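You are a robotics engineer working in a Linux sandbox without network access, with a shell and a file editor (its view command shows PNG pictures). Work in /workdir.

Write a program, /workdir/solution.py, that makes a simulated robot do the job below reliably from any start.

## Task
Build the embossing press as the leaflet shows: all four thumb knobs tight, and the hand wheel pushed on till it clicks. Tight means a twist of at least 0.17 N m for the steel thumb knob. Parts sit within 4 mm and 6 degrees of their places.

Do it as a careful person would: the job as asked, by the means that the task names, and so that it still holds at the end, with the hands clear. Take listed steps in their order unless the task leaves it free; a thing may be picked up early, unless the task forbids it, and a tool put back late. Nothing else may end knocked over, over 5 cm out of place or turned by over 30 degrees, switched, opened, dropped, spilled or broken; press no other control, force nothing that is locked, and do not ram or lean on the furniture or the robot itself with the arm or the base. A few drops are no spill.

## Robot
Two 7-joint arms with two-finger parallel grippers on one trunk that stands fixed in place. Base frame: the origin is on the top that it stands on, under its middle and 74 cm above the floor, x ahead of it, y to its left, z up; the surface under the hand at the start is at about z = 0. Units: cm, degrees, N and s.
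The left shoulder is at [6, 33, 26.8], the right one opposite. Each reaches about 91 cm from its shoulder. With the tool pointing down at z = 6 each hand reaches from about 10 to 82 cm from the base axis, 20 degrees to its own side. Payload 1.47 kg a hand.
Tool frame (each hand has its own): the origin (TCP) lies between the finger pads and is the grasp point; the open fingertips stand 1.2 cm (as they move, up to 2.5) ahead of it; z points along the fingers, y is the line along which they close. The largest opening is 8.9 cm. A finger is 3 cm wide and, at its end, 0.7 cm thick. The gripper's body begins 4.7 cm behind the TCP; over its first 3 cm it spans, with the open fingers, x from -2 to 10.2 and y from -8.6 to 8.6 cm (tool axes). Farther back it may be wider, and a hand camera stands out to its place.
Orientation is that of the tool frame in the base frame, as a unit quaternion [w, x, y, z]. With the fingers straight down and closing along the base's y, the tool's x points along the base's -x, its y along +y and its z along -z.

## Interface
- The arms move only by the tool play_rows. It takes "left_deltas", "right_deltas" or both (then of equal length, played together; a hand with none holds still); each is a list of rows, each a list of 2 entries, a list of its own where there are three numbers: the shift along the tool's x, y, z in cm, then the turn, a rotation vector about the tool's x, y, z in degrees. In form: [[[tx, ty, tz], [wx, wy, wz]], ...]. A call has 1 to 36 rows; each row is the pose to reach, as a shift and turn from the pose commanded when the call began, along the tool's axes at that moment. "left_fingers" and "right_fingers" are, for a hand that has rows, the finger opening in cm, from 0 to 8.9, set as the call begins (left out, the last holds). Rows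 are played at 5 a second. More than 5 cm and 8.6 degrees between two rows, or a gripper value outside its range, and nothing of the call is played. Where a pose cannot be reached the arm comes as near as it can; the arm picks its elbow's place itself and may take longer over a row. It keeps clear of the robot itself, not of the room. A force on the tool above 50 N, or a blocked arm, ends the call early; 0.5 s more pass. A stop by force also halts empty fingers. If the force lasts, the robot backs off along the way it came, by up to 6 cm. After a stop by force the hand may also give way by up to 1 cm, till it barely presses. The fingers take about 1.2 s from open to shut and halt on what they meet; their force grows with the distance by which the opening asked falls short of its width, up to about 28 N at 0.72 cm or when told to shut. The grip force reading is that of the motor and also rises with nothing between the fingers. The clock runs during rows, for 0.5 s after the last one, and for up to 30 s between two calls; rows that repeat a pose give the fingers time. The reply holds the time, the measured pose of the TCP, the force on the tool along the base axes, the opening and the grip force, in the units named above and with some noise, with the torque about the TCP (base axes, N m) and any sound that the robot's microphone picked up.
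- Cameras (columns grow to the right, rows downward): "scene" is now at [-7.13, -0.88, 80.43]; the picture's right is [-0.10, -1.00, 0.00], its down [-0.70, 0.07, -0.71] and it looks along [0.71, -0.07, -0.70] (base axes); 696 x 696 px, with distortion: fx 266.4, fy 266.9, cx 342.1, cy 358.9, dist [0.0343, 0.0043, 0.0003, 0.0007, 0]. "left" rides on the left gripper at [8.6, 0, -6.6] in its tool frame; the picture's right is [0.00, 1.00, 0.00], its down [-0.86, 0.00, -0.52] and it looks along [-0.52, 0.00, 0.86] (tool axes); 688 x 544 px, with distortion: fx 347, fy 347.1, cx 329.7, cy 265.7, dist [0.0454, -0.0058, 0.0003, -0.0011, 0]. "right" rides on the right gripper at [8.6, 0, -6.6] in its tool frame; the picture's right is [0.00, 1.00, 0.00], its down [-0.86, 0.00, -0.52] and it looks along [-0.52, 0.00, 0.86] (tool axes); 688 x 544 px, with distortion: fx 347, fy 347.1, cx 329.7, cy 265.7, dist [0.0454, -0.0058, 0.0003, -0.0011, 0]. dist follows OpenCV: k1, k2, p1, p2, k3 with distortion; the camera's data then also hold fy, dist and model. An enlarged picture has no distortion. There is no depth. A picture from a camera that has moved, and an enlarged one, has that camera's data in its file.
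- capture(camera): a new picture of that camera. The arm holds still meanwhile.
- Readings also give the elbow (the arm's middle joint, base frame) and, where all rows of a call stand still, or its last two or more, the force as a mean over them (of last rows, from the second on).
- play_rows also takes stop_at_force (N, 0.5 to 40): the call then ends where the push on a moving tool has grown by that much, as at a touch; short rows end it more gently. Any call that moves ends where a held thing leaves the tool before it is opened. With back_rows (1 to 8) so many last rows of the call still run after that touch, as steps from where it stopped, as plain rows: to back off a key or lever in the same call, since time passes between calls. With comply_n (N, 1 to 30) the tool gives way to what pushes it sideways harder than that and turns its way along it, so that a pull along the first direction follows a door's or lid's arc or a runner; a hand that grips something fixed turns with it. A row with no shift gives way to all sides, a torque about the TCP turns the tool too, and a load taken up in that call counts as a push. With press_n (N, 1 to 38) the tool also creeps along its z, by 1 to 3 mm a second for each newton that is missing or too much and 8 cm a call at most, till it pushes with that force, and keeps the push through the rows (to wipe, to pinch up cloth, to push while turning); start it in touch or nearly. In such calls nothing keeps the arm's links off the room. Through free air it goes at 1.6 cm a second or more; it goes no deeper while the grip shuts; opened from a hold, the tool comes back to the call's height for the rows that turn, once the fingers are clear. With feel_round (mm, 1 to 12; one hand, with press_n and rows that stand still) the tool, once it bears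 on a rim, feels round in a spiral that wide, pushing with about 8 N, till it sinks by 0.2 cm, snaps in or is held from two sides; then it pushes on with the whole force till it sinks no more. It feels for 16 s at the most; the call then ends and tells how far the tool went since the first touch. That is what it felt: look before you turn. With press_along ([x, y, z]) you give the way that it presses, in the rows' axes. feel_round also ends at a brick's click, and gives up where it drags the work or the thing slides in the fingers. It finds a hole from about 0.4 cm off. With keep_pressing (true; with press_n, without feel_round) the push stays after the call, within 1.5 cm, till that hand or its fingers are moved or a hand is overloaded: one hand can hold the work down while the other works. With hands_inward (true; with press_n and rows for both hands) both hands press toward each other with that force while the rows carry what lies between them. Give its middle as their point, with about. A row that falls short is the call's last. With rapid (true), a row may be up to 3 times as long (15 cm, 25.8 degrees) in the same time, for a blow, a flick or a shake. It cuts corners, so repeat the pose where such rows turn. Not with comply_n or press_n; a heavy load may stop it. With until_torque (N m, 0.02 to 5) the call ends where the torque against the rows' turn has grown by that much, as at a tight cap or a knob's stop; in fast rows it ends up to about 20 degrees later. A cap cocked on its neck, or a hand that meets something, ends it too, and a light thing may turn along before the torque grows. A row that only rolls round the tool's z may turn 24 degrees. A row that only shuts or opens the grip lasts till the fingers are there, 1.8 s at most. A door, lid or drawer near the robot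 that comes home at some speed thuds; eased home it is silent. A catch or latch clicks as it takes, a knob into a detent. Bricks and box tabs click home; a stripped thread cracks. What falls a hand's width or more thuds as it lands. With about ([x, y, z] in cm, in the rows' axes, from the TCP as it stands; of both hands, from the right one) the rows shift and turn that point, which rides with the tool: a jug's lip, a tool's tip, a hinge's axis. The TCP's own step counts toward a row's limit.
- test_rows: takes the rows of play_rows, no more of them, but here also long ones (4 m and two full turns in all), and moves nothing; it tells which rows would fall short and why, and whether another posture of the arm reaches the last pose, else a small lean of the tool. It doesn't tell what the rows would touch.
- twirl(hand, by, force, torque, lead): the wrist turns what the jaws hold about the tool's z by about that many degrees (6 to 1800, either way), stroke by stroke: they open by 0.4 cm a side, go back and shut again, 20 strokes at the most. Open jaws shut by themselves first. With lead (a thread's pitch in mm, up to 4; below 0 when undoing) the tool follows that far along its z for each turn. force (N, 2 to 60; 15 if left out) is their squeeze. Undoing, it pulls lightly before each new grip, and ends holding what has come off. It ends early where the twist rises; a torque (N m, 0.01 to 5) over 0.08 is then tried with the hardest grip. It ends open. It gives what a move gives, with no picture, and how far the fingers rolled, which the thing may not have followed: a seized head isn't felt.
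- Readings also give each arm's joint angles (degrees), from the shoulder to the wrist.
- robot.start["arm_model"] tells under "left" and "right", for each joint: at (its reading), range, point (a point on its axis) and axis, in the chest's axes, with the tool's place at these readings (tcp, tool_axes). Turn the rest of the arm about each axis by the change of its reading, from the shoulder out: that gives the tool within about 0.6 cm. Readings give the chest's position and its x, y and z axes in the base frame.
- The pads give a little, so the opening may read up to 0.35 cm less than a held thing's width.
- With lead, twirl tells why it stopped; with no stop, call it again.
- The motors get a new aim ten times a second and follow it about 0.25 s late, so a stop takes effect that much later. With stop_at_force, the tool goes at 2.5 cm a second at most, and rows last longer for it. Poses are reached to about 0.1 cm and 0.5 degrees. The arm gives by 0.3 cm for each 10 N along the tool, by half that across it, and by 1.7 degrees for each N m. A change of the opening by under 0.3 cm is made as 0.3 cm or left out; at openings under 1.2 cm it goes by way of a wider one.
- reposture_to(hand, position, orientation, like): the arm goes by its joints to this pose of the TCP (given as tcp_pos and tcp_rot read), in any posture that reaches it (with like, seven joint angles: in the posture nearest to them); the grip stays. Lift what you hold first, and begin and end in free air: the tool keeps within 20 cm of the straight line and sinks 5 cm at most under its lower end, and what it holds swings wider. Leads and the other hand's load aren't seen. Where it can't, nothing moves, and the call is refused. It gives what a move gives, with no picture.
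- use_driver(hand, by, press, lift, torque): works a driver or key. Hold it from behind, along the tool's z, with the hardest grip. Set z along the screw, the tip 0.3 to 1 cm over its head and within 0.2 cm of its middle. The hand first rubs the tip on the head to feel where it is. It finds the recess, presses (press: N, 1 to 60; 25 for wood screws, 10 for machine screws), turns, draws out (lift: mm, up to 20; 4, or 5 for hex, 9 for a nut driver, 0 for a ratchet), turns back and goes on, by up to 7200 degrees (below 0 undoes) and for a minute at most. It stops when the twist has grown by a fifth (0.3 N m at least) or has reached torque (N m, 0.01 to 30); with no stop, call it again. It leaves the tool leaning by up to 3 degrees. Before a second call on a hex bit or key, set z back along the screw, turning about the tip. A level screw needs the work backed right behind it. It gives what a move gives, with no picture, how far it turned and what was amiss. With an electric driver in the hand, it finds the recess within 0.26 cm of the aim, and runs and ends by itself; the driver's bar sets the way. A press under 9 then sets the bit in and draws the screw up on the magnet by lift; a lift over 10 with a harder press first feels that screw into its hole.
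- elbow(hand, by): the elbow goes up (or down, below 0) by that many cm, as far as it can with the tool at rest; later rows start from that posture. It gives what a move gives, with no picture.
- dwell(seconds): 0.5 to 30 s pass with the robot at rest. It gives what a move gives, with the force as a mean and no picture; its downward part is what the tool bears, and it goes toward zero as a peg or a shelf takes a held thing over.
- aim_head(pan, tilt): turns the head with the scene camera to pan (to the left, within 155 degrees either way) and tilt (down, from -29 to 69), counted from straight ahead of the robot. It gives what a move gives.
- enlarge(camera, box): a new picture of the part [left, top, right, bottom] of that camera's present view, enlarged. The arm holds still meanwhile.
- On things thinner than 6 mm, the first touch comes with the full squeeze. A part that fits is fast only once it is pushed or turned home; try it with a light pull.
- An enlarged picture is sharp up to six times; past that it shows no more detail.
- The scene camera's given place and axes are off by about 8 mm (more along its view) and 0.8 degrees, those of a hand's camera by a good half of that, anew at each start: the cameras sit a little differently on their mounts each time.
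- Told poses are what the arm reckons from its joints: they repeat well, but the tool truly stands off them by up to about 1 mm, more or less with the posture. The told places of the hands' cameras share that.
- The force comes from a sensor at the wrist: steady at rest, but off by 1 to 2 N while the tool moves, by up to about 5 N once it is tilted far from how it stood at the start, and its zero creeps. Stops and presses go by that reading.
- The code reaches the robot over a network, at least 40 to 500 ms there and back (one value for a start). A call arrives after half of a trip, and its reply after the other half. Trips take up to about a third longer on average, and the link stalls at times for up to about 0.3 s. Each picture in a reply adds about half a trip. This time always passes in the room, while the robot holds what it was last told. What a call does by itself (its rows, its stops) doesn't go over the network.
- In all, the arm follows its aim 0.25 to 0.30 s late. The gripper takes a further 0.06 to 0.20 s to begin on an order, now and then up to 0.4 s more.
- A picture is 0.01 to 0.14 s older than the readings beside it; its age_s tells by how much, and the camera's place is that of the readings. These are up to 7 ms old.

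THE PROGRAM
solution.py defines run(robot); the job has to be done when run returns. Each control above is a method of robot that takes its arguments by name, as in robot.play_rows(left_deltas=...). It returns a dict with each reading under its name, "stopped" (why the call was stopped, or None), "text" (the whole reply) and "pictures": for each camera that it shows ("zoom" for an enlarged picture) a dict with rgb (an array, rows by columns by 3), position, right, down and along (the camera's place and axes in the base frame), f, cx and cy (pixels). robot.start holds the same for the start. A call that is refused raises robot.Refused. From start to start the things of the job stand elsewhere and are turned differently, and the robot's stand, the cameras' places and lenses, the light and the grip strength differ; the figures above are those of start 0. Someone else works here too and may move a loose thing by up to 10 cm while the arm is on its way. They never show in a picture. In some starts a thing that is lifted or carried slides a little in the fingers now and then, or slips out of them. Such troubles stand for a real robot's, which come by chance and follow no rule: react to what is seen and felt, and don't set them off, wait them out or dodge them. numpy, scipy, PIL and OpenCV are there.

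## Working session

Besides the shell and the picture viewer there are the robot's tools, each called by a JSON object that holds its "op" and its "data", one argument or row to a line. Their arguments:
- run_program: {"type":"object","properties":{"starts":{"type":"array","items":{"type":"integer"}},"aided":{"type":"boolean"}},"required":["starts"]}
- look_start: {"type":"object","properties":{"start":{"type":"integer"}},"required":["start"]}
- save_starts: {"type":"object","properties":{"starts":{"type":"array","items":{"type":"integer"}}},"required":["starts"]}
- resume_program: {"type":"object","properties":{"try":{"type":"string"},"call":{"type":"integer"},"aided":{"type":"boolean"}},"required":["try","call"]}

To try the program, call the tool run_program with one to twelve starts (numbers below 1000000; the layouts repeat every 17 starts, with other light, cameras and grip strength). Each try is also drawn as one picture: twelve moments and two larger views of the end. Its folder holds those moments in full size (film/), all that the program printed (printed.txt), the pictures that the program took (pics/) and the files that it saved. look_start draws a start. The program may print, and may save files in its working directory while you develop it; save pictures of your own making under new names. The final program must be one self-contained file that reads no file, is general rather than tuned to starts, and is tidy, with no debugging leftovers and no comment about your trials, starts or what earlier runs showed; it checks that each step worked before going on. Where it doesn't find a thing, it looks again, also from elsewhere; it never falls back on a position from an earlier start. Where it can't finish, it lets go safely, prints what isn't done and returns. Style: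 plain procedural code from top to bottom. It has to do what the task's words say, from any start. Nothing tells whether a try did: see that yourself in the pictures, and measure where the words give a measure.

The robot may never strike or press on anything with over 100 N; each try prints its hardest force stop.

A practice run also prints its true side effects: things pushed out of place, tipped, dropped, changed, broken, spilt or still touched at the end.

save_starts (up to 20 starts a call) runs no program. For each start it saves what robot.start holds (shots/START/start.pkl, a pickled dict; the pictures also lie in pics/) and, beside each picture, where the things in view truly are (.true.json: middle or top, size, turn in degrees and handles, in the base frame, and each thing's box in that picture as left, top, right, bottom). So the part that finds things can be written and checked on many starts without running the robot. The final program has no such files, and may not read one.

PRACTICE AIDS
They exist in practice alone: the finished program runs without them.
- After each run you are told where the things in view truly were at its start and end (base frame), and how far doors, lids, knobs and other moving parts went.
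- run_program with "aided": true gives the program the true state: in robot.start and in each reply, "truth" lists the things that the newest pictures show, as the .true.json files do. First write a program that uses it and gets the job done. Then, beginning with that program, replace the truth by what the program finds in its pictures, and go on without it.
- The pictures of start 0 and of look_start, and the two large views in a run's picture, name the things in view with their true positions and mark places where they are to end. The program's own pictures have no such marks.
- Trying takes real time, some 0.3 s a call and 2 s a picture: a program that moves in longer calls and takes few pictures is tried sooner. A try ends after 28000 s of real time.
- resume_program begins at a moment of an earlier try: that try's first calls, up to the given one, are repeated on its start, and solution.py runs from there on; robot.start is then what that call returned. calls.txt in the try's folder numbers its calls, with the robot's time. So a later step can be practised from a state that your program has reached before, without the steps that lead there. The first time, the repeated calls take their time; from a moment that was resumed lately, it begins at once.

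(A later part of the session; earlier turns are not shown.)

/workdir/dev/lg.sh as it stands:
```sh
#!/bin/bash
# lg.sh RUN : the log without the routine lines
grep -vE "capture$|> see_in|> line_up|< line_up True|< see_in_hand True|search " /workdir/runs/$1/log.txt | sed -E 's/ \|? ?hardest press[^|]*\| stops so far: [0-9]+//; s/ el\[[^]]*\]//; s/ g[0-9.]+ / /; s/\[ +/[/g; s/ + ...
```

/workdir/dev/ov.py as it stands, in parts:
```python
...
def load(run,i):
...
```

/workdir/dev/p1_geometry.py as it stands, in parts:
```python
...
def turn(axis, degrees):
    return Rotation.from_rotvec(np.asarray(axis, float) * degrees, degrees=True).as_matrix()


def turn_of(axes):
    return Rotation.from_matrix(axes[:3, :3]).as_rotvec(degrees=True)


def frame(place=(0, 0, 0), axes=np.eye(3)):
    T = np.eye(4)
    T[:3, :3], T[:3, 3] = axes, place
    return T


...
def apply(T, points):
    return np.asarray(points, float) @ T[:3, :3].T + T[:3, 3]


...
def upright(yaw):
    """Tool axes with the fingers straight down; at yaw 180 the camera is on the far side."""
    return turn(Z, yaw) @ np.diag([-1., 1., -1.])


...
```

{"op": "resume_program", "data": {
  "try": "012_start0",
  "call": 299,
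  "aided": true
}}

```text
start 0: the program ran to its end; ended at 906 s after 53 calls; force stops 0; side effects: ep wheel is still touched; embosser leaflet is still touched; pressed on wallx- with the arm or base; picture: runs/013_start0/film.png
truly, at the start (base frame, cm): lower bearing block middle [55.0, -16.5, 2.8], turned 90.0 degrees; tall bearing block middle [55.0, -22.5, 3.2], turned 90.0 degrees; pressure block middle [55.0, -28.5, 2.1], turned 90.0 degrees; feed table middle [57.0, -5.5, 3.7], turned 90.0 degrees; lower bearing block middle [55.0, 20.5, 2.8], turned 90.0 degrees; tall bearing block middle [55.0, 26.5, 3.2], turned 90.0 degrees; pressure block middle [55.0, 32.5, 2.1], turned 90.0 degrees; feed table middle [57.0, 9.5, 3.7], turned 90.0 degrees; steel roller middle [44.1, -25.2, 3.9], turned 180.0 degrees; rubber roller middle [37.1, -24.4, 3.9], turned 180.0 degrees; press bridge middle [36.0, 25.5, 3.2], turned 90.0 degrees; gear guard middle [55.0, -34.5, 5.5], turned 90.0 degrees; steel thumb knob middle [45.5, 18.5, 2.4], turned 90.0 degrees; steel thumb knob middle [45.5, 24.1, 2.4], turned 90.0 degrees; steel thumb knob middle [45.5, 29.7, 2.4], turned 90.0 degrees; steel thumb knob middle [45.5, 35.3, 2.4], turned 90.0 degrees
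truly, at the end (base frame, cm): lower bearing block middle [41.6, -4.6, 4.0], turned 89.0 degrees; tall bearing block middle [41.6, -4.6, 7.0], turned 90.0 degrees; pressure block middle [41.6, -4.7, 9.3], turned 89.0 degrees; feed table middle [46.2, 3.1, 4.9], turned 90.0 degrees; lower bearing block middle [41.7, 11.0, 4.0], turned 90.0 degrees; tall bearing block middle [41.7, 11.0, 7.0], turned 90.0 degrees; pressure block middle [41.6, 11.0, 9.3], turned 90.0 degrees; feed table middle [36.9, 3.2, 4.9], turned 90.0 degrees; steel roller middle [41.6, 2.6, 4.7], turned 180.0 degrees; rubber roller middle [41.6, 3.2, 8.1], turned -180.0 degrees; press bridge middle [41.6, 3.1, 11.6], turned 90.0 degrees; gear guard middle [41.6, -7.3, 6.7], turned 90.0 degrees; steel thumb knob middle [44.2, 11.0, 11.5], turned 101.0 degrees; steel thumb knob middle [38.9, -4.6, 11.5], turned 163.0 degrees; hand wheel middle [41.7, 14.2, 7.8], turned -3.0 degrees; press base middle [41.6, 1.6, 6.8], turned 90.0 degrees
1.4957057481625955
0.49470898580608
Traceback (most recent call last):
  File "solution.py", line 1116, in run
    exec(_RESUME[2], globals())
    ~~~~^^^^^^^^^^^^^^^^^^^^^^^
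  File "<string>", line 1, in <module>
  File "solution.py", line 983, in build
    raise Trouble(f'the {kind} did not go on')
<run_path>.Trouble: the hand wheel did not go on

calls 352 real 181 cpu 2
```

```bash
cd /workdir; dev/lg.sh 013_start0 420 | sed -n 12,200p; cat runs/013_start0/printed.txt
```

```text
> slide_on gear guard
 #309 t829 r deltas=7 -> [50.49 -25.98 22.96] rel[0.1 0.1 -90.] F[0.1 0.4 0.1] M[-0.07 0. -0.01] w5.21 j[4 -4 5 121 0 63 99] e[-0.07 -0.01 0.03]
 #310 t830 r deltas=4 -> [46.06 -17.08 22.92] rel[0. 0.1 -90.] F[0. 0.3 0.4] M[-0.04 -0.01 -0.01] w5.21 j[9 -7 12 125 2 63 110] e[0. -0.06 -0.01]
 #311 t832 r deltas=4 -> [41.49 -8.05 22.95] rel[0.1 0.1 -90.] F[0.1 0.6 0.] M[-0.08 0. -0.01] w5.21 j[15 -7 20 124 3 63 123] e[-0.07 0.02 0.02]
 #312 t833 r deltas=4 -> [41.52 -8.13 14.99] rel[0.1 0.1 -90.2] F[0. 0.5 0.] M[-0.09 -0.01 -0.01] w5.21 j[15 -1 20 132 1 49 125] e[-0.04 -0.06 -0.04]
 fit [313] gear guard share 0.93 [41.55 -7.61 6.76] r[0.15 -0. -0.13] moved [0.03 -0. 0.] [-0.02 -0. 0.04] err[0.05 0.18 -0.04]
 fit [313] gear guard share 0.98 [41.56 -7.68 6.86] r[0.28 0.13 0.07] moved [0.04 -0.07 0.1] [0.12 0.13 0.23] err[0.07 0.11 0.06]
 fit [313] base share 0.69 [41.55 3.27 2.7] r[-0. -0. 0.03] moved [-0. 0.04 -0.] [0. -0. 0.] 
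 #314 t835 r deltas=2 -> [41.53 -8.09 13.06] rel[0.1 0.1 -90.] F[-0.2 0.6 0.] M[-0.09 -0.04 0.] w5.21 j[15 1 20 133 0 46 125] e[-0. -0.06 0.04]
 fit [315] gear guard share 0.80 [41.57 -7.55 4.83] r[0.14 -0. 0.05] moved [0.01 0.02 0.] [-0.01 -0. 0.01] err[0.07 0.14 -0.07]
 fit [315] gear guard share 0.99 [41.59 -7.61 4.95] r[0.31 -0.1 0.04] moved [0.03 -0.04 0.12] [0.16 -0.09 0.] err[0.08 0.07 0.05]
 fit [315] base share 0.71 [41.57 3.28 2.69] r[-0. -0. 0.04] moved [0.02 0.01 -0.] [0. -0. 0.] 
 #316 t836 r deltas=2 -> [41.52 -7.64 12.8] rel[0.1 0.1 -90.2] F[-0.2 0.5 0.2] M[-0.07 -0.04 0.] w5.21 j[15 2 20 133 -1 46 126] e[-0.01 -0.07 -0.01]
 #317 t839 r force=6 deltas=13 -> [41.56 -7.63 10.9] rel[0.1 0.1 -90.2] F[-0.6 0.5 0.8] M[-0.11 -0.05 0.] w5.21 j[15 4 20 134 -2 42 127] e[0.03 -0.06 0.39] | stopped in row 13 (right hand): FORCE
 > let_go gear guard
 #318 t840 r deltas=3 fingers=5.8 -> [41.56 -7.63 10.89] rel[0.1 0.1 -90.2] F[-0.1 0.6 0.8] M[-0.1 -0.04 0.] w5.77 j[15 4 20 134 -2 42 127] e[0.02 -0.05 -0.01]
 #319 t842 r deltas=6 -> [41.53 -7.61 17.92] rel[0.1 0.1 -90.2] F[-0.1 0.7 0.6] M[-0.11 -0.03 -0.01] w5.77 j[15 -3 20 129 1 54 124] e[-0.02 -0.04 0.02]
 fit [320] gear guard share 0.99 [41.63 -7.15 2.75] r[0.28 -0.11 -0.13] moved [0.05 -0.03 0.06] [0.28 -0.11 -0.16] err[0.02 0.03 0.05]
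 < let_go True
< slide_on True
> pick hand wheel ((0, 9, 5.37),) STATE 320
 #321 t844 r deltas=3 -> [41.56 -7.62 22.] rel[0.1 0.1 -90.2] F[-0.2 0.9 0.6] M[-0.14 -0.03 -0.01] w5.77 j[15 -6 20 125 2 61 124] e[0.02 -0.04 0.02]
 #322 t847 r reposture_to position=[51.0, -29.79, 32.0] like=[4.49, 0.0, 0.0, 120.0, 0.0, 60.0, 4.49] orientation=[-0.0, 1.0, -0.0, 0.09] -> [51. -29.81 31.99] rel[0.1 -10. -0.1] F[0.2 1. 0.9] M[-0.15 0.06 -0.03] w5.77 j[5 -14 0 119 -1 65 5]
 #323 t848 l reposture_to position=[55.15, 38.01, 22.0] like=[-5.83, 0.0, 0.0, 120.0, 0.0, 60.0, -20.53] orientation=[0.0, 0.99, -0.13, -0.0] -> [55.21 38.03 21.95] rel[-0.1 0.2 -14.7] F[0.1 -0.1 0.2] M[0.01 0.01 -0.01] w3.25 j[-5 5 -1 112 0 63 -21]
 #324 t850 l fingers=7.56 deltas=5 -> [55.12 38. 11.08] rel[0. 0. -14.7] F[0.3 0.1 0.4] M[-0.02 0.04 -0.01] w7.53 j[-5 13 -1 121 0 46 -21] e[-0.03 -0.01 0.05]
 fit [325] hand wheel share 0.92 [54.8 37.79 1.55] r[0.02 0.07 0.21] moved [-0.35 -0.23 0.08] [0.03 0.01 -0.09] 
 #326 t852 l fingers=7.56 deltas=2 -> [54.8 37.86 9.11] rel[0. 0. -14.8] F[0.1 0.3 -0.1] M[-0.03 0.02 0.] w7.53 j[-5 15 -1 123 0 43 -21] e[0. 0.07 -0.01]
 #327 t854 l force=5 deltas=11 -> [54.81 37.8 4.61] rel[0. 0. -14.7] F[0.1 0.1 0.1] M[0. 0.01 0.01] w7.53 j[-5 20 -1 124 0 36 -21] e[0.01 0.01 -0.01]
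 fit [328] hand wheel share 0.82 [54.71 37.81 1.74] r[0.09 0.23 0.2] moved [-0.09 0.03 0.2] [0.06 0.16 -0.] 
 #329 t857 l deltas=5 fingers=4.66 -> [54.82 37.8 4.65] rel[0. 0. -14.7] F[0.3 0.2 0.4] M[-0.02 0.02 0.] w5.49 j[-5 20 -1 124 0 36 -21] e[0.02 0.01 0.04]
 #330 t858 l deltas=5 -> [54.81 37.81 7.61] rel[0. 0. -14.7] F[0.3 0. -0.6] M[0.01 0.04 -0.01] w5.49 j[-5 17 -1 123 0 40 -21] e[0.01 0.02 -0.]
< pick left room 5.63 held [0. 0. 3.07] r[-178.46 23.49 0.]
> push_on hand wheel
 #331 t860 l deltas=6 -> [54.78 37.79 22.01] rel[0. 0. -14.7] F[0.1 0.2 -0.2] M[-0.02 0.02 -0.01] w5.49 j[-5 4 -1 113 0 62 -20] e[-0.02 -0. 0.01]
 #332 t864 l reposture_to position=[41.48, 23.15, 22.07] like=[-21.82, 0.0, 0.0, 120.0, 0.0, 60.0, -21.53] orientation=[0.56, 0.56, -0.43, 0.43] -> [46.33 34.25 29.32] rel[-43.6 -45.7 -51.3] F[0.3 0.2 -0.3] M[0.03 -0.03 -0.03] w5.49 j[50 -39 -69 135 29 61 -87] the left forearm leant on something, up to 92 N | stopped (left hand): the arm was blocked (forearm on something outside); the commanded pose is now the measur
 #333 t866 l deltas=8 -> [45.47 32.62 26.08] rel[-47.5 -46.4 -52.8] F[0.3 0.2 -0.2] M[0.04 -0.03 -0.03] w5.49 j[53 -37 -75 138 33 61 -94] e[3.99 9.47 18.01] | the left forearm leant on something, up to 52 N | stopped in row 3 (left hand): the arm was blocked (forearm on something outside); the commanded pose is now the measured one
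 #334 t868 l deltas=8 -> [44.69 31. 24.62] rel[-51.6 -47.4 -54.] F[0.1 0.1 0.] M[0.08 -0.04 0.01] w5.49 j[57 -35 -79 140 37 62 -100] e[3.21 8.85 6.85] | the left forearm leant on something, up to 43 N | stopped in row 4 (left hand): the arm was blocked; the commanded pose is now the measured one
 #335 t869 l elbow by=8 -> [44.69 30.97 24.6] rel[-51.6 -47.6 -54.] F[0.1 0.3 -0.4] M[0.01 -0.04 -0.01] w5.49 j[42 -12 -69 137 54 78 -114]
 fit [336] hand wheel share 0.16 [45.26 28.21 23.38] r[-56.32 -39.66 -40.92] moved [-0.02 0.01 -0.03] [-0. 0.01 0.01] 
 fit [336] hand wheel share 0.88 [45.31 28.42 23.51] r[-56.68 -40.46 -40.55] moved [0.04 0.22 0.1] [-0.7 -0.36 0.43] 
 fit [336] base share 0.59 [41.64 3.1 2.7] r[-0. -0. 0.28] moved [0.06 0.02 -0.] [-0. -0. -0.] 
 #337 t871 l deltas=6 -> [43.06 24.94 21.03] rel[-56. -63.4 -67.] F[0.2 0.4 -0.1] M[0.07 -0.05 0.] w5.49 j[45 10 -72 141 74 99 -148] e[-0.03 -0.03 -0.06]
 #338 t873 l deltas=5 -> [41.58 18.9 17.63] rel[-60.6 -79.8 -80.3] F[0.2 0. -0.2] M[0.06 -0.06 0.] w5.49 j[23 22 -42 139 80 109 -175] e[0.08 -0.05 0.07]
 #339 t875 l deltas=4 -> [41.56 18.92 8.13] rel[-60.8 -79.6 -80.4] F[0.1 0.1 -0.1] M[0.07 -0.06 0.02] w5.49 j[-58 44 40 136 58 70 -175] e[0.06 -0.03 0.07] | the left upper arm leant on something, up to 15 N
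 fit [340] hand wheel share 0.88 [41.64 16.08 8.12] r[-69.09 -69.5 -69.06] moved [-0. 0. -0.02] [0.01 -0.02 0.01] 
 fit [340] hand wheel share 0.90 [41.66 16.06 8.07] r[-68.36 -69.38 -69.06] moved [0.02 -0.02 -0.07] [0.52 -0.1 0.43] 
 fit [340] base share 0.65 [41.65 3.1 2.7] r[-0. -0. 0.28] moved [0.01 -0. -0.] [-0. -0. -0.] 
 #341 t877 l deltas=5 -> [41.48 16.95 17.58] rel[-60.9 -79.4 -80.4] F[0.3 0.3 0.1] M[0.09 -0.06 -0.02] w5.49 j[-64 24 50 142 68 79 -168] e[-0.04 0.01 0.02]
 #342 t878 l elbow by=8 -> [41.5 16.99 17.57] rel[-60.8 -79.6 -80.4] F[0.4 0.2 0.] M[0.09 -0.06 -0.04] w5.49 j[-54 21 40 142 70 83 -170]
 #343 t879 l deltas=4 -> [41.55 16.92 8.09] rel[-60.8 -79.6 -80.4] F[0.1 -0.1 0.] M[0.09 -0.07 0.01] w5.49 j[-58 46 43 137 59 66 -175] e[0.03 -0.02 0.]
 fit [344] hand wheel share 0.83 [41.66 14.08 8.07] r[-69.08 -69.51 -69.08] moved [0.03 0. -0.01] [0.01 -0.02 0.] 
 fit [344] hand wheel share 0.89 [41.67 14.11 8.05] r[-68.34 -69.27 -69.19] moved [0.05 0.03 -0.02] [0.63 -0.11 0.33] 
 fit [344] base share 0.62 [41.66 3.12 2.7] r[-0. -0. 0.28] moved [0.01 0.01 -0.] [-0. -0. -0.] 
 #345 t880 l deltas=2 -> [41.55 16.91 8.1] rel[-60.8 -79.6 -80.4] F[0. 0. -0.2] M[0.07 -0.07 0.02] w5.49 j[-58 46 43 137 59 66 -175] e[0.05 0.06 0.01]
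 #346 t882 l force=6 deltas=15 -> [41.58 16.45 8.01] rel[-60.4 -79.4 -80.5] F[0.5 0.5 -1.1] M[0.11 -0.06 -0.05] w5.49 j[-58 46 44 137 60 65 -175] e[0.07 1.8 -0.08] | stopped in row 7 (left hand): FORCE
 #348 t900 l n=30 deltas=3 round=3 -> [41.6 15.45 7.83] rel[-61.2 -80.4 -80.5] F[5.7 7.5 3.3] M[-0.12 -0.06 0.05] w5.49 j[-61 50 47 137 57 61 -175] e[0.08 -1. -0.27] | the left tool went since the first touch: [-0.05, -0.06, -0.13]
 > let_go hand wheel
 #350 t903 l deltas=4 fingers=7.06 -> [41.63 15.47 7.87] rel[-61.4 -80.4 -80.4] F[0.2 -0.1 0.] M[0.03 -0.07 -0.01] w7.03 j[-62 51 48 137 56 61 -174] e[0.04 0.02 0.04]
 #351 t905 l deltas=6 -> [40.98 16.48 8.] rel[-61.5 -79.9 -81.9] F[0.1 0.3 0.1] M[0.06 -0.06 0.] w7.03 j[-64 51 48 137 53 62 -173] e[-0.59 -5.97 0.08] | the left forearm leant on something, up to 55 N | stopped in row 3 (left hand): the arm was blocked (upper arm on something outside); the commanded pose is now the measured one
 fit [352] hand wheel share 0.30 [41.55 12.19 7.95] r[-72.45 -66.67 -70.22] moved [-0.06 0.07 -0.12] [-0.16 1.68 -3.37] 
 < let_go False
< push_on False
Traceback (most recent call last):
 File "solution.py", line 1116, in run
 exec(_RESUME[2], globals())
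 ~~~~^^^^^^^^^^^^^^^^^^^^^^^
 File "<string>", line 1, in <module>
 File "solution.py", line 983, in build
 raise Trouble(f'the {kind} did not go on')
<run_path>.Trouble: the hand wheel did not go on

1.4957057481625955
0.49470898580608
Traceback (most recent call last):
  File "solution.py", line 1116, in run
    exec(_RESUME[2], globals())
    ~~~~^^^^^^^^^^^^^^^^^^^^^^^
  File "<string>", line 1, in <module>
  File "solution.py", line 983, in build
    raise Trouble(f'the {kind} did not go on')
<run_path>.Trouble: the hand wheel did not go on

calls 352 real 181 cpu 2
```

View /workdir/runs/013_start0/film.png

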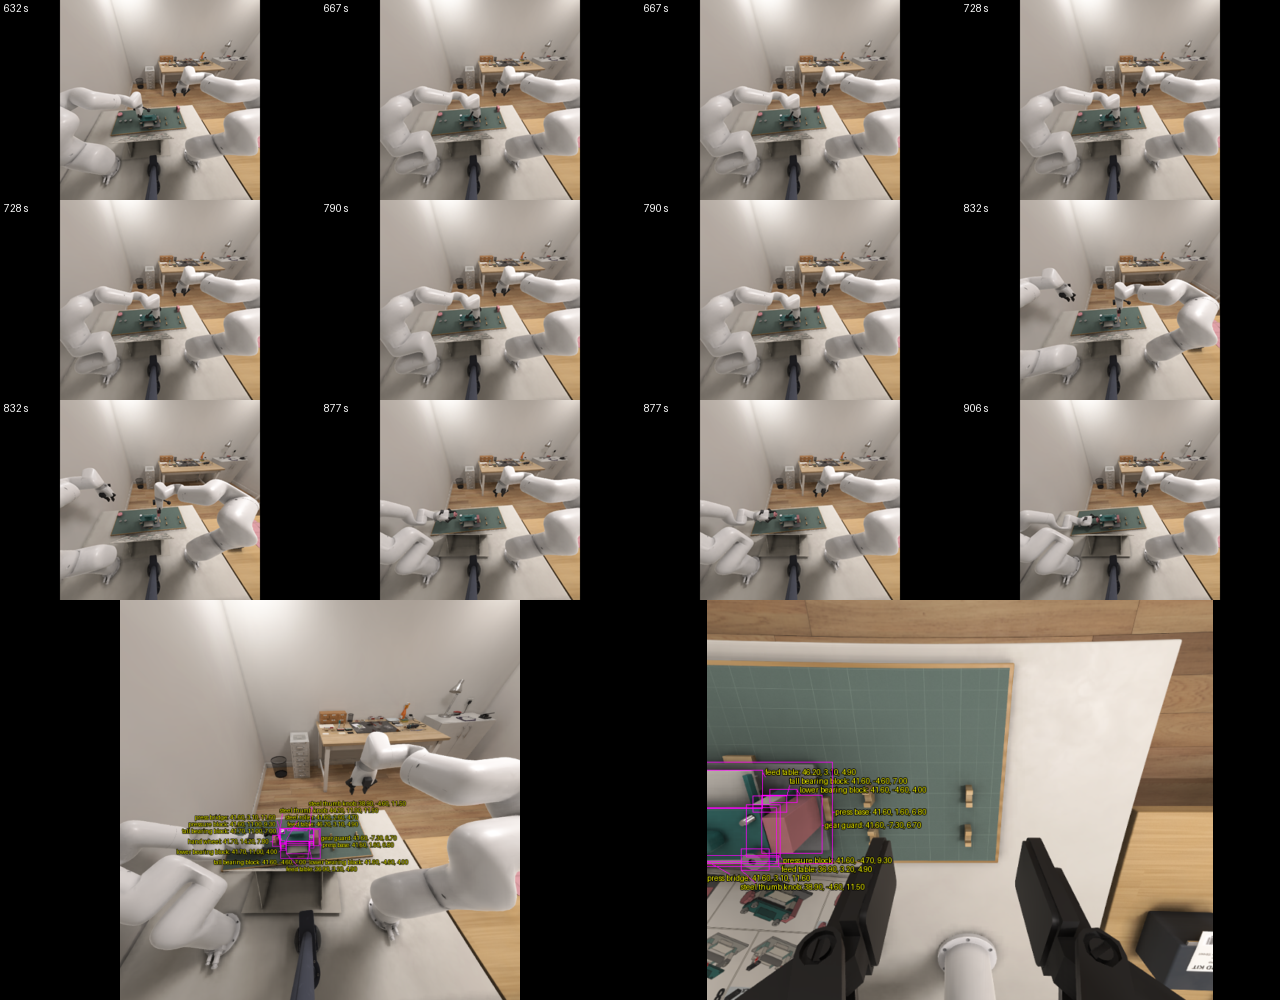

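```bash
cd /workdir; python3 - <<'E'
import pickle,numpy as np
for s in (0,1,9):
    S=pickle.load(open(f'shots/{s}/start.pkl','rb'))
    if s==0: print(S.keys())
    m=S['arm_model']
    for h in ('left','right') if s==0 else ('left',):
        print(s,h); 
        for k,v in m[h].items(): print('  ',k,np.round(v,2).tolist() if not isinstance(v,(str,dict)) else v)
    print({k:v for k,v in S.items() if 'chest' in k or 'elbow' in k or 'joint' in k})
E
```

```text
dict_keys(['stopped', 'text', 't', 'left_tcp_pos', 'left_tcp_rot', 'left_wrist_force', 'left_ft_torque', 'left_gripper_width', 'left_grip_force', 'left_joint angles', 'left_elbow', 'right_tcp_pos', 'right_tcp_rot', 'right_wrist_force', 'right_ft_torque', 'right_gripper_width', 'right_grip_force', 'right_joint angles', 'right_elbow', 'chest position', 'chest axes', 'head pan, tilt', 'pictures', 'arm_model'])
0 left
   at [72.75, -30.59, -50.0, 123.68, -23.49, 78.15, -147.89]
   range [[-175.0, 175.0], [-116.0, 118.0], [-175.0, 175.0], [-3.0, 181.0], [-175.0, 175.0], [-95.0, 178.0], [-175.0, 175.0]]
   point [[6.0, 33.0, 0.0], [6.0, 33.0, 0.0], [1.58, 47.24, 25.23], [6.28, 45.66, 26.94], [37.55, 29.68, 26.87], [37.55, 29.68, 26.87], [43.99, 25.64, 17.17]]
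   axis [[0.0, 0.0, -1.0], [0.96, 0.3, 0.0], [0.15, -0.49, -0.86], [0.42, 0.82, -0.39], [-0.83, 0.52, 0.21], [0.53, 0.85, 0.0], [-0.0, -0.0, 1.0]]Traceback (most recent call last):
  File "<stdin>", line 8, in <module>
    return _wrapfunc(a, 'round', decimals=decimals, out=out)
    return _wrapit(obj, method, *args, **kwds)
    result = getattr(arr, method)(*args, **kwds)
numpy._core._exceptions._UFuncOutputCastingError: Cannot cast ufunc 'multiply' output from dtype('float64') to dtype('bool') with casting rule 'same_kind'
```

```bash
cd /workdir; ls runs/013_start0/film runs/013_start0/pics; python3 dev/ov.py 013_start0 3 340 344 347 349 352 320
```

```text
runs/013_start0/film:
00_632s.png
01_667s.png
02_667s.png
03_728s.png
04_728s.png
05_790s.png
06_790s.png
07_832s.png
08_832s.png
09_877s.png
10_877s.png
11_906s.png

runs/013_start0/pics:
349_left.json
349_left.png
353_right.json
353_right.png
356_right.json
356_right.png
364_right.json
364_right.png
366_right.json
366_right.png
371_right.json
371_right.png
376_left.json
376_left.png
379_left.json
379_left.png
387_left.json
387_left.png
391_left.json
391_left.png
396_left.json
396_left.png
399_left.json
399_left.png
401_left.json
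401_left.png
404_left.json
404_left.png
```

View /workdir/v/a.png

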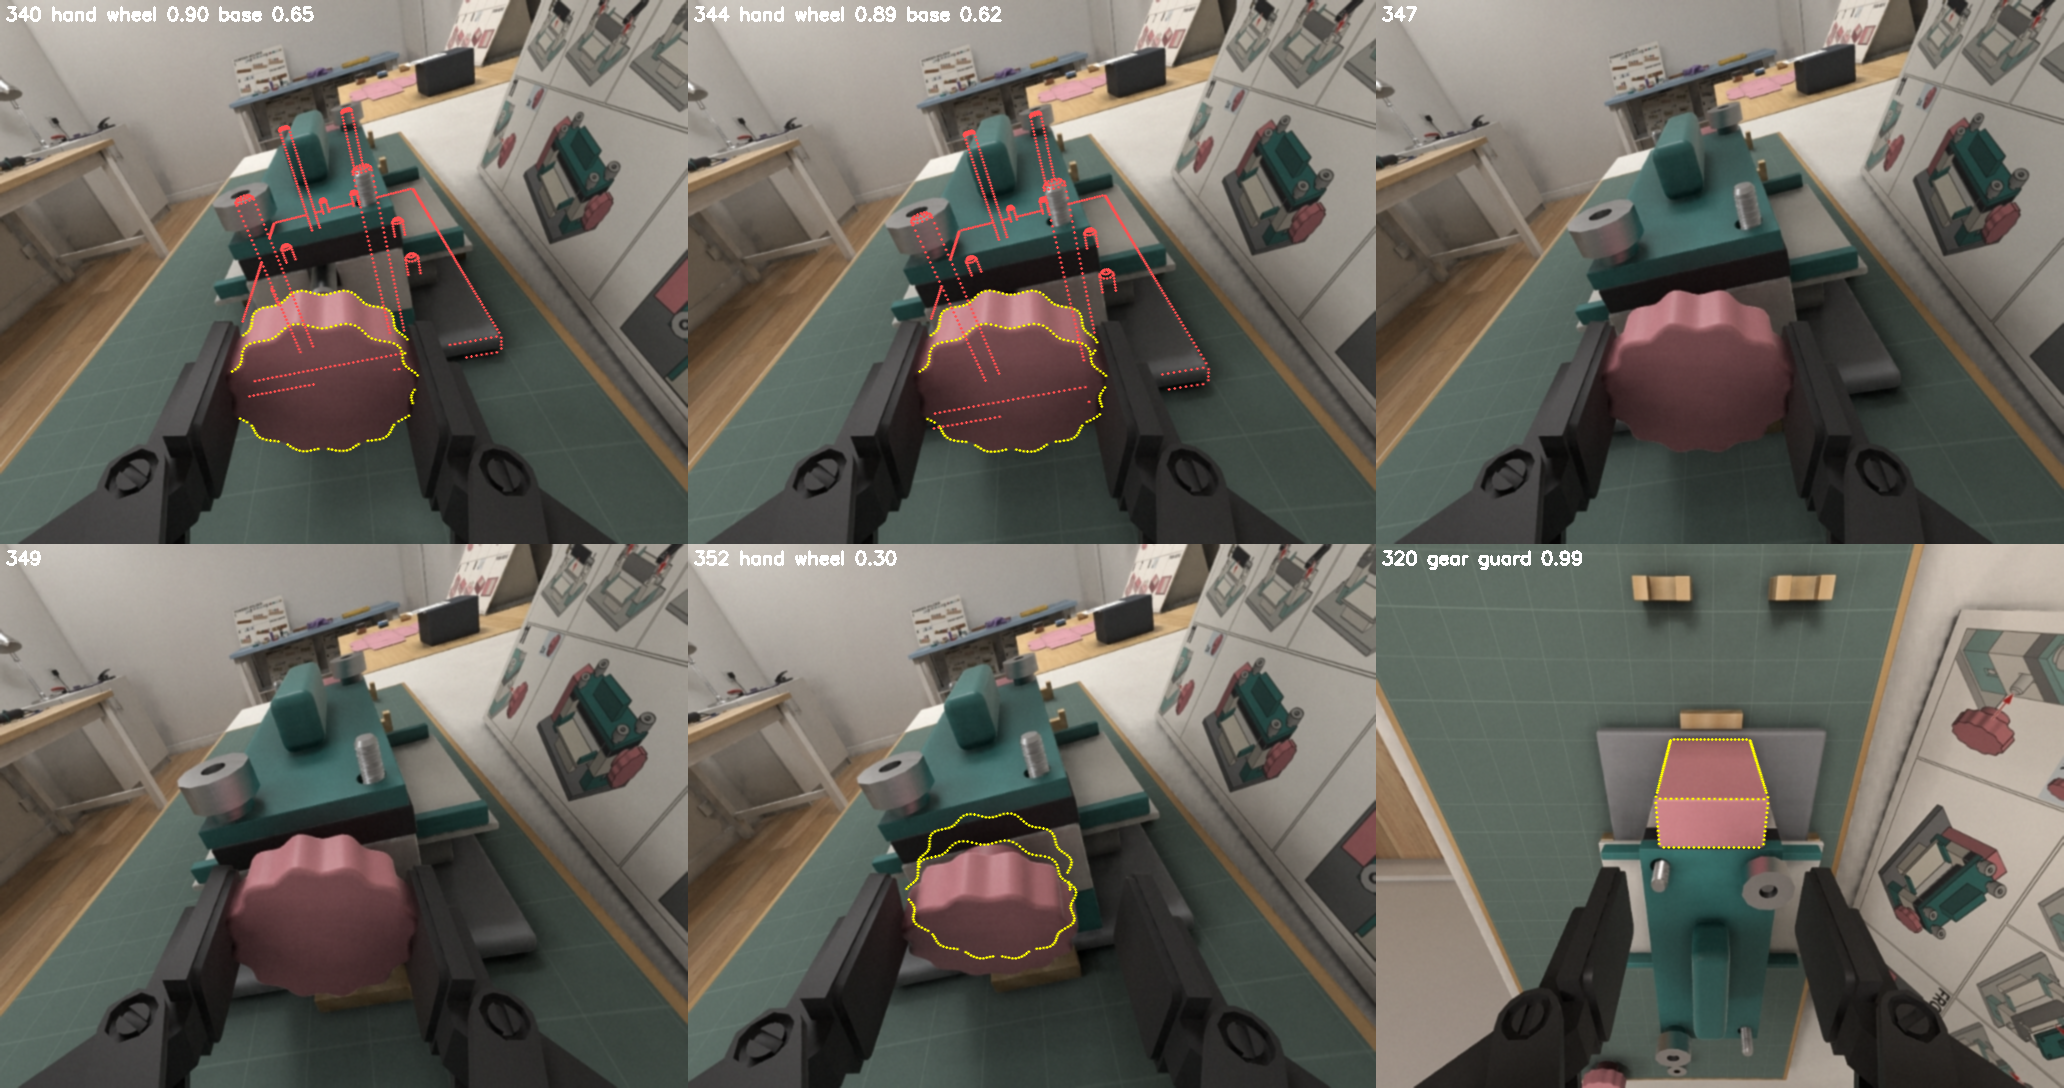

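```bash
cd /workdir; python3 - <<'E'
from PIL import Image
import glob
fs=sorted(glob.glob('runs/005_start0/pics/*zoom.png')+glob.glob('runs/006_start0/pics/*zoom.png')+glob.glob('runs/004_start0/pics/*zoom.png'))
W=Image.new('RGB',(8*250,6*200))
from PIL import ImageDraw
for i,f in enumerate(fs[:48]):
    im=Image.open(f).convert('RGB').resize((250,200)); ImageDraw.Draw(im).text((3,3),f[5:8]+' '+f.split('/')[-1][:3],fill=(255,255,0)); W.paste(im,(i%8*250,i//8*200))
W.save('v/b.png'); print(len(fs))
E
```

```text
47
```

View /workdir/v/b.png

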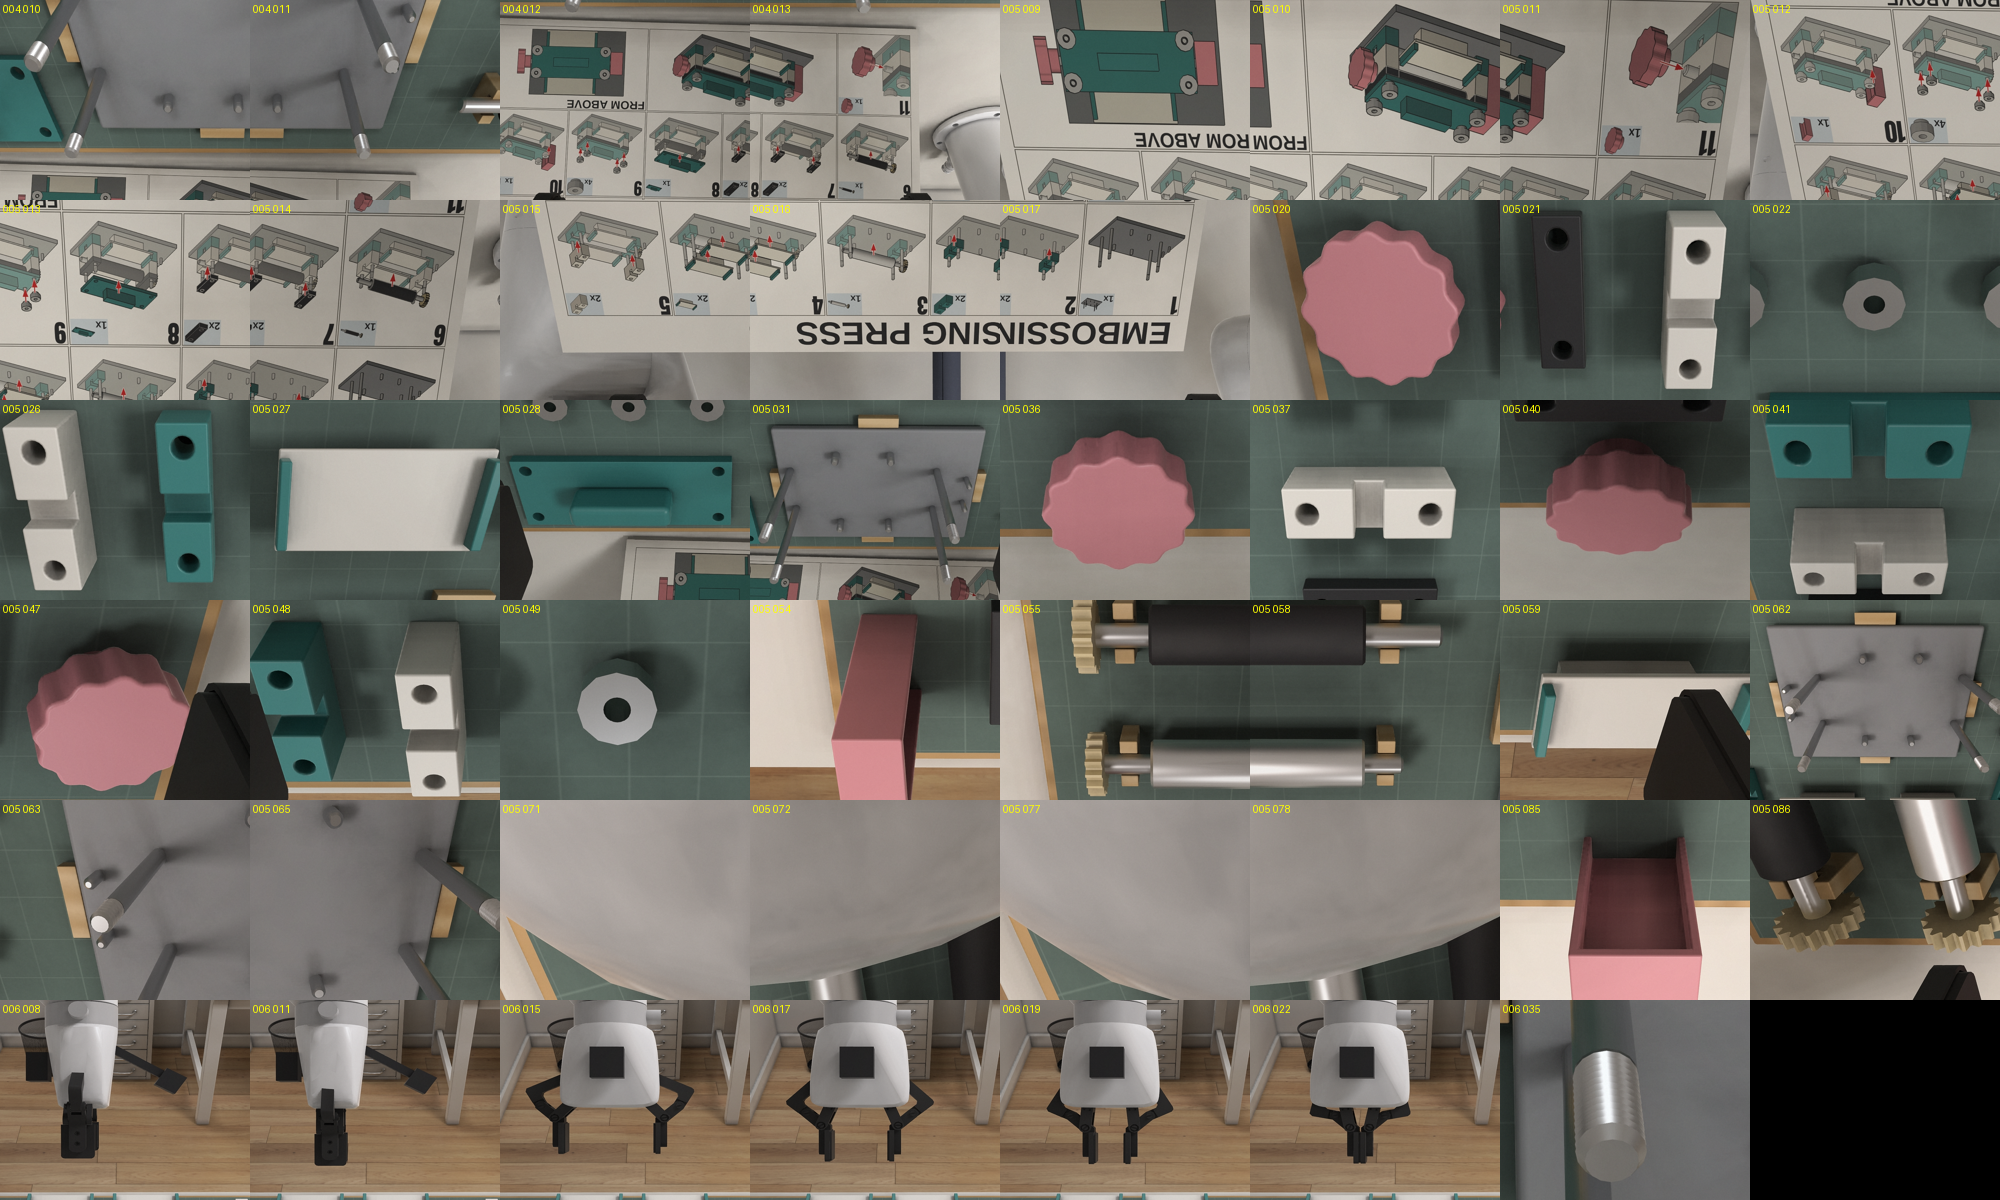

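```bash
cd /workdir/dev; cat > k1.py <<'E'
import pickle
exec(open('/workdir/dev/p1_geometry.py').read())
from scipy.optimize import least_squares
np.set_printoptions(precision=1,suppress=True,linewidth=200)
S=pickle.load(open('/workdir/shots/0/start.pkl','rb'))
def fk(hand,q,links=False):
    m=S['arm_model'][hand]; T=frame(S['chest position']); pts=[]
    for p,a,d in zip(np.array(m['point']),np.array(m['axis']),np.array(q)-m['at']):
        pts.append(apply(T,p)); T=T@frame(p,turn(a/norm(a),d))@frame(-p)
    T=T@frame(m['tcp'],np.array(m['tool_axes']).T)
    return (T,np.array(pts)) if links else T
def ik(hand,G,q0,j3=0):
    f=lambda q:np.r_[(fk(hand,q)-G)[:3,3],turn_of(inv(G)@fk(hand,q))*.5,q[2]-j3]
    r=least_squares(f,q0); return r.x,r.cost
if __name__=='__main__':
    print({k:v for k,v in S['arm_model']['left'].items() if k not in('at','range','point','axis')})
    print(fk('left',[-58,46,43,137,59,66,-175],True))
    for off in (-10,0,10):
      for roll in (0,-15,15):
        for y,z in ((23,22),(23,8.07),(15,8.07)):
          for j3 in (0,-15):
            G=frame((41.5,y+off,z),turn(X,-90)@upright(90)@turn(Z,roll))
            q,c=ik('left',G,[0,0,0,110,80,100,-140],j3); P=fk('left',q,True)[1]
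            print(off,roll,y,z,q,round(c,3),'elbow',P[3],'wrist',P[5],P[6])
E
python3 k1.py
```

```text
{'slides': [False, False, False, False, False, False, False], 'tcp': [43.99, 25.64, 2.19], 'tool_axes': [[-1.0, 0.0002, -0.0003], [0.0002, 1.0, 0.0002], [0.0003, 0.0002, -1.0]]}
(array([[-0.2, -1. , -0. , 41.1],
       [-0. ,  0. , -1. , 16.6],
       [ 1. , -0.2, -0. ,  8. ],
       [ 0. ,  0. ,  0. ,  1. ]]), array([[ 6. , 33. , 26.8],
       [ 6. , 33. , 26.8],
       [17.2, 50.9, 47.2],
       [21.6, 51.3, 44.4],
       [38.7, 41.2, 15.4],
       [38.7, 41.2, 15.4],
       [41.1, 31.6,  8.1]]))
-10 0 23 22 [  -8.3    7.7   -0.   143.8   82.7   93.9 -151.8] 0.0 elbow [15.  34.3 55.1] wrist [37.9 37.7 28.7] [41.5 28.  22. ]
-10 0 23 22 [   6.4    8.   -15.   143.8   83.5   95.8 -152. ] 0.0 elbow [15.2 33.3 55.1] wrist [37.9 37.7 28.7] [41.5 28.  22. ]
-10 0 23 8.07 [  -7.8   34.6    0.   135.4   82.4   91.3 -170.1] 0.0 elbow [26.7 35.8 47.9] wrist [40.2 37.7 15.6] [41.5 28.   8.1]
-10 0 23 8.07 [   7.4   35.8  -15.   135.3   86.6   99.4 -170.8] 0.0 elbow [27.2 31.6 47.6] wrist [40.3 37.7 15.6] [41.5 28.   8.1]
-10 0 15 8.07 [   5.6   34.5   -0.   135.7   95.5   89.1 -170.2] 0.0 elbow [26.8 31.  48. ] wrist [40.2 29.7 15.6] [41.5 20.   8.1]
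-10 0 15 8.07 [  20.7   35.6  -15.   135.9   99.8   97.1 -169.3] 0.0 elbow [26.3 26.8 47.7] wrist [40.1 29.7 15.5] [41.5 20.   8.1]
-10 -15 23 22 [  -8.3    7.7   -0.   143.8   82.7   93.9 -136.8] 0.0 elbow [15.  34.3 55.1] wrist [37.9 37.7 28.7] [41.5 28.  22. ]
-10 -15 23 22 [   6.4    8.   -15.   143.8   83.5   95.8 -137. ] 0.0 elbow [15.2 33.3 55.1] wrist [37.9 37.7 28.7] [41.5 28.  22. ]
-10 -15 23 8.07 [  -7.8   34.6    0.   135.4   82.3   91.3 -155.1] 0.0 elbow [26.7 35.8 47.9] wrist [40.2 37.7 15.6] [41.5 28.   8.1]
-10 -15 23 8.07 [   7.4   35.8  -15.   135.3   86.6   99.4 -155.8] 0.0 elbow [27.2 31.6 47.6] wrist [40.3 37.7 15.6] [41.5 28.   8.1]
-10 -15 15 8.07 [   5.6   34.5   -0.   135.7   95.5   89.1 -155.2] 0.0 elbow [26.8 31.  48. ] wrist [40.2 29.7 15.6] [41.5 20.   8.1]
-10 -15 15 8.07 [  20.7   35.6  -15.   135.9   99.8   97.1 -154.3] 0.0 elbow [26.3 26.8 47.7] wrist [40.1 29.7 15.5] [41.5 20.   8.1]
-10 15 23 22 [  -8.3    7.7    0.   143.8   82.7   93.9 -166.8] 0.0 elbow [15.  34.3 55.1] wrist [37.9 37.7 28.7] [41.5 28.  22. ]
-10 15 23 22 [   6.4    8.   -15.   143.8   83.5   95.8 -167. ] 0.0 elbow [15.2 33.3 55.1] wrist [37.9 37.7 28.7] [41.5 28.  22. ]
-10 15 23 8.07 [  -7.8   34.6    0.   135.4   82.4   91.3 -185.1] 0.0 elbow [26.7 35.8 47.9] wrist [40.2 37.7 15.6] [41.5 28.   8.1]
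-10 15 23 8.07 [   7.4   35.8  -15.   135.3   86.6   99.4 -185.8] 0.0 elbow [27.2 31.6 47.6] wrist [40.3 37.7 15.6] [41.5 28.   8.1]
-10 15 15 8.07 [   5.6   34.5    0.   135.7   95.5   89.1 -185.2] 0.0 elbow [26.8 31.  48. ] wrist [40.2 29.7 15.6] [41.5 20.   8.1]
-10 15 15 8.07 [  20.7   35.6  -15.   135.9   99.8   97.1 -184.3] 0.0 elbow [26.3 26.8 47.7] wrist [40.1 29.7 15.5] [41.5 20.   8.1]
0 0 23 22 [ -24.7   11.9    0.   137.8   68.4  102.1 -152. ] 0.0 elbow [16.2 37.7 54.4] wrist [37.9 47.7 28.7] [41.5 38.  22. ]
0 0 23 22 [ -10.1   12.4  -15.   137.6   69.7  104.8 -152.9] 0.0 elbow [16.8 36.3 54.3] wrist [38.  47.7 28.8] [41.5 38.  22. ]
0 0 23 8.07 [ -23.4   36.7   -0.   130.3   67.2   95.1 -168.1] 0.0 elbow [25.9 41.6 47.1] wrist [39.9 47.7 15.5] [41.5 38.   8.1]
0 0 23 8.07 [  -8.5   38.1  -15.   129.7   71.8  103.  -170.6] 0.0 elbow [27.6 37.6 46.7] wrist [40.2 47.7 15.6] [41.5 38.   8.1]
0 0 15 8.07 [ -11.    34.8    0.   134.8   79.1   92.  -169.8] 0.0 elbow [26.6 37.  47.9] wrist [40.2 39.7 15.5] [41.5 30.   8.1]
0 0 15 8.07 [   4.1   36.1  -15.   134.6   83.4  100.  -170.9] 0.0 elbow [27.4 32.9 47.5] wrist [40.3 39.7 15.6] [41.5 30.   8.1]
0 -15 23 22 [ -24.7   11.9    0.   137.8   68.4  102.1 -137. ] 0.0 elbow [16.2 37.7 54.4] wrist [37.9 47.7 28.7] [41.5 38.  22. ]
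0 -15 23 22 [ -10.1   12.4  -15.   137.6   69.7  104.8 -137.9] 0.0 elbow [16.8 36.3 54.3] wrist [38.  47.7 28.8] [41.5 38.  22. ]
0 -15 23 8.07 [ -23.4   36.7    0.   130.3   67.2   95.1 -153.1] 0.0 elbow [25.9 41.6 47.1] wrist [39.9 47.7 15.5] [41.5 38.   8.1]
0 -15 23 8.07 [  -8.5   38.1  -15.   129.7   71.8  103.  -155.6] 0.0 elbow [27.6 37.6 46.7] wrist [40.2 47.7 15.6] [41.5 38.   8.1]
0 -15 15 8.07 [ -11.    34.8   -0.   134.8   79.1   92.  -154.8] 0.0 elbow [26.6 37.  47.9] wrist [40.2 39.7 15.5] [41.5 30.   8.1]
0 -15 15 8.07 [   4.1   36.1  -15.   134.6   83.4  100.  -155.9] 0.0 elbow [27.4 32.9 47.5] wrist [40.3 39.7 15.6] [41.5 30.   8.1]
0 15 23 22 [ -24.7   11.9   -0.   137.8   68.4  102.1 -167. ] 0.0 elbow [16.2 37.7 54.4] wrist [37.9 47.7 28.7] [41.5 38.  22. ]
0 15 23 22 [ -10.1   12.4  -15.   137.6   69.7  104.8 -167.9] 0.0 elbow [16.8 36.3 54.3] wrist [38.  47.7 28.8] [41.5 38.  22. ]
0 15 23 8.07 [ -23.4   36.7   -0.   130.3   67.2   95.1 -183.1] 0.0 elbow [25.9 41.6 47.1] wrist [39.9 47.7 15.5] [41.5 38.   8.1]
0 15 23 8.07 [  -8.5   38.1  -15.   129.7   71.8  103.  -185.6] 0.0 elbow [27.6 37.6 46.7] wrist [40.3 47.7 15.6] [41.5 38.   8.1]
0 15 15 8.07 [ -11.    34.8    0.   134.8   79.1   92.  -184.8] 0.0 elbow [26.6 37.  47.8] wrist [40.2 39.7 15.5] [41.5 30.   8.1]
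0 15 15 8.07 [   4.1   36.1  -15.   134.6   83.4  100.  -185.9] 0.0 elbow [27.4 32.9 47.5] wrist [40.3 39.7 15.6] [41.5 30.   8.1]
10 0 23 22 [ -37.7   19.4    0.   126.4   57.4  110.1 -151.8] 0.0 elbow [17.6 42.  52.7] wrist [37.9 57.7 28.7] [41.5 48.  22. ]
10 0 23 22 [ -23.6   20.2  -15.   126.    59.5  113.9 -153.8] 0.0 elbow [19.1 40.2 52.6] wrist [38.1 57.7 28.8] [41.5 48.  22. ]
10 0 23 8.07 [ -36.4   41.3    0.   120.    55.1  101.  -164.7] 0.0 elbow [24.7 46.8 45.3] wrist [39.5 57.7 15.4] [41.5 48.   8.1]
10 0 23 8.07 [ -22.1   42.8  -15.   119.1   60.4  108.6 -168.8] 0.0 elbow [27.4 43.1 44.9] wrist [40.  57.7 15.5] [41.5 48.   8.1]
10 0 15 8.07 [ -26.2   37.5   -0.   128.6   64.5   96.1 -167.5] 0.0 elbow [25.7 42.7 46.9] wrist [39.8 49.7 15.5] [41.5 40.   8.1]
10 0 15 8.07 [ -11.4   38.8  -15.   128.    69.2  103.9 -170.3] 0.0 elbow [27.6 38.8 46.4] wrist [40.2 49.7 15.6] [41.5 40.   8.1]
10 -15 23 22 [ -37.7   19.4   -0.   126.4   57.4  110.1 -136.8] 0.0 elbow [17.6 42.  52.7] wrist [37.9 57.7 28.7] [41.5 48.  22. ]
10 -15 23 22 [ -23.6   20.2  -15.   126.    59.5  113.9 -138.8] 0.0 elbow [19.1 40.2 52.6] wrist [38.1 57.7 28.8] [41.5 48.  22. ]
10 -15 23 8.07 [ -36.4   41.3    0.   120.    55.1  101.  -149.7] 0.0 elbow [24.7 46.8 45.3] wrist [39.5 57.7 15.4] [41.5 48.   8.1]
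10 -15 23 8.07 [ -22.1   42.8  -15.   119.1   60.4  108.6 -153.8] 0.0 elbow [27.4 43.1 44.9] wrist [40.  57.7 15.5] [41.5 48.   8.1]
10 -15 15 8.07 [ -26.2   37.5   -0.   128.6   64.5   96.1 -152.5] 0.0 elbow [25.7 42.7 46.9] wrist [39.8 49.7 15.5] [41.5 40.   8.1]
10 -15 15 8.07 [ -11.4   38.8  -15.   128.    69.2  103.9 -155.3] 0.0 elbow [27.6 38.8 46.5] wrist [40.2 49.7 15.6] [41.5 40.   8.1]
10 15 23 22 [ -37.7   19.4    0.   126.4   57.4  110.1 -166.8] 0.0 elbow [17.6 42.  52.7] wrist [37.9 57.7 28.7] [41.5 48.  22. ]
10 15 23 22 [ -23.6   20.2  -15.   125.9   59.5  113.9 -168.8] 0.0 elbow [19.1 40.2 52.6] wrist [38.1 57.7 28.8] [41.5 48.  22. ]
10 15 23 8.07 [ -36.4   41.3    0.   120.    55.1  101.  -179.7] 0.0 elbow [24.7 46.8 45.3] wrist [39.5 57.7 15.4] [41.5 48.   8.1]
10 15 23 8.07 [ -22.1   42.8  -15.   119.1   60.4  108.6 -183.8] 0.0 elbow [27.4 43.1 44.9] wrist [40.  57.7 15.5] [41.5 48.   8.1]
10 15 15 8.07 [ -26.2   37.5    0.   128.6   64.5   96.1 -182.5] 0.0 elbow [25.7 42.7 46.9] wrist [39.8 49.7 15.5] [41.5 40.   8.1]
10 15 15 8.07 [ -11.4   38.8  -15.   128.    69.2  103.9 -185.3] 0.0 elbow [27.6 38.8 46.4] wrist [40.2 49.7 15.6] [41.5 40.   8.1]
```

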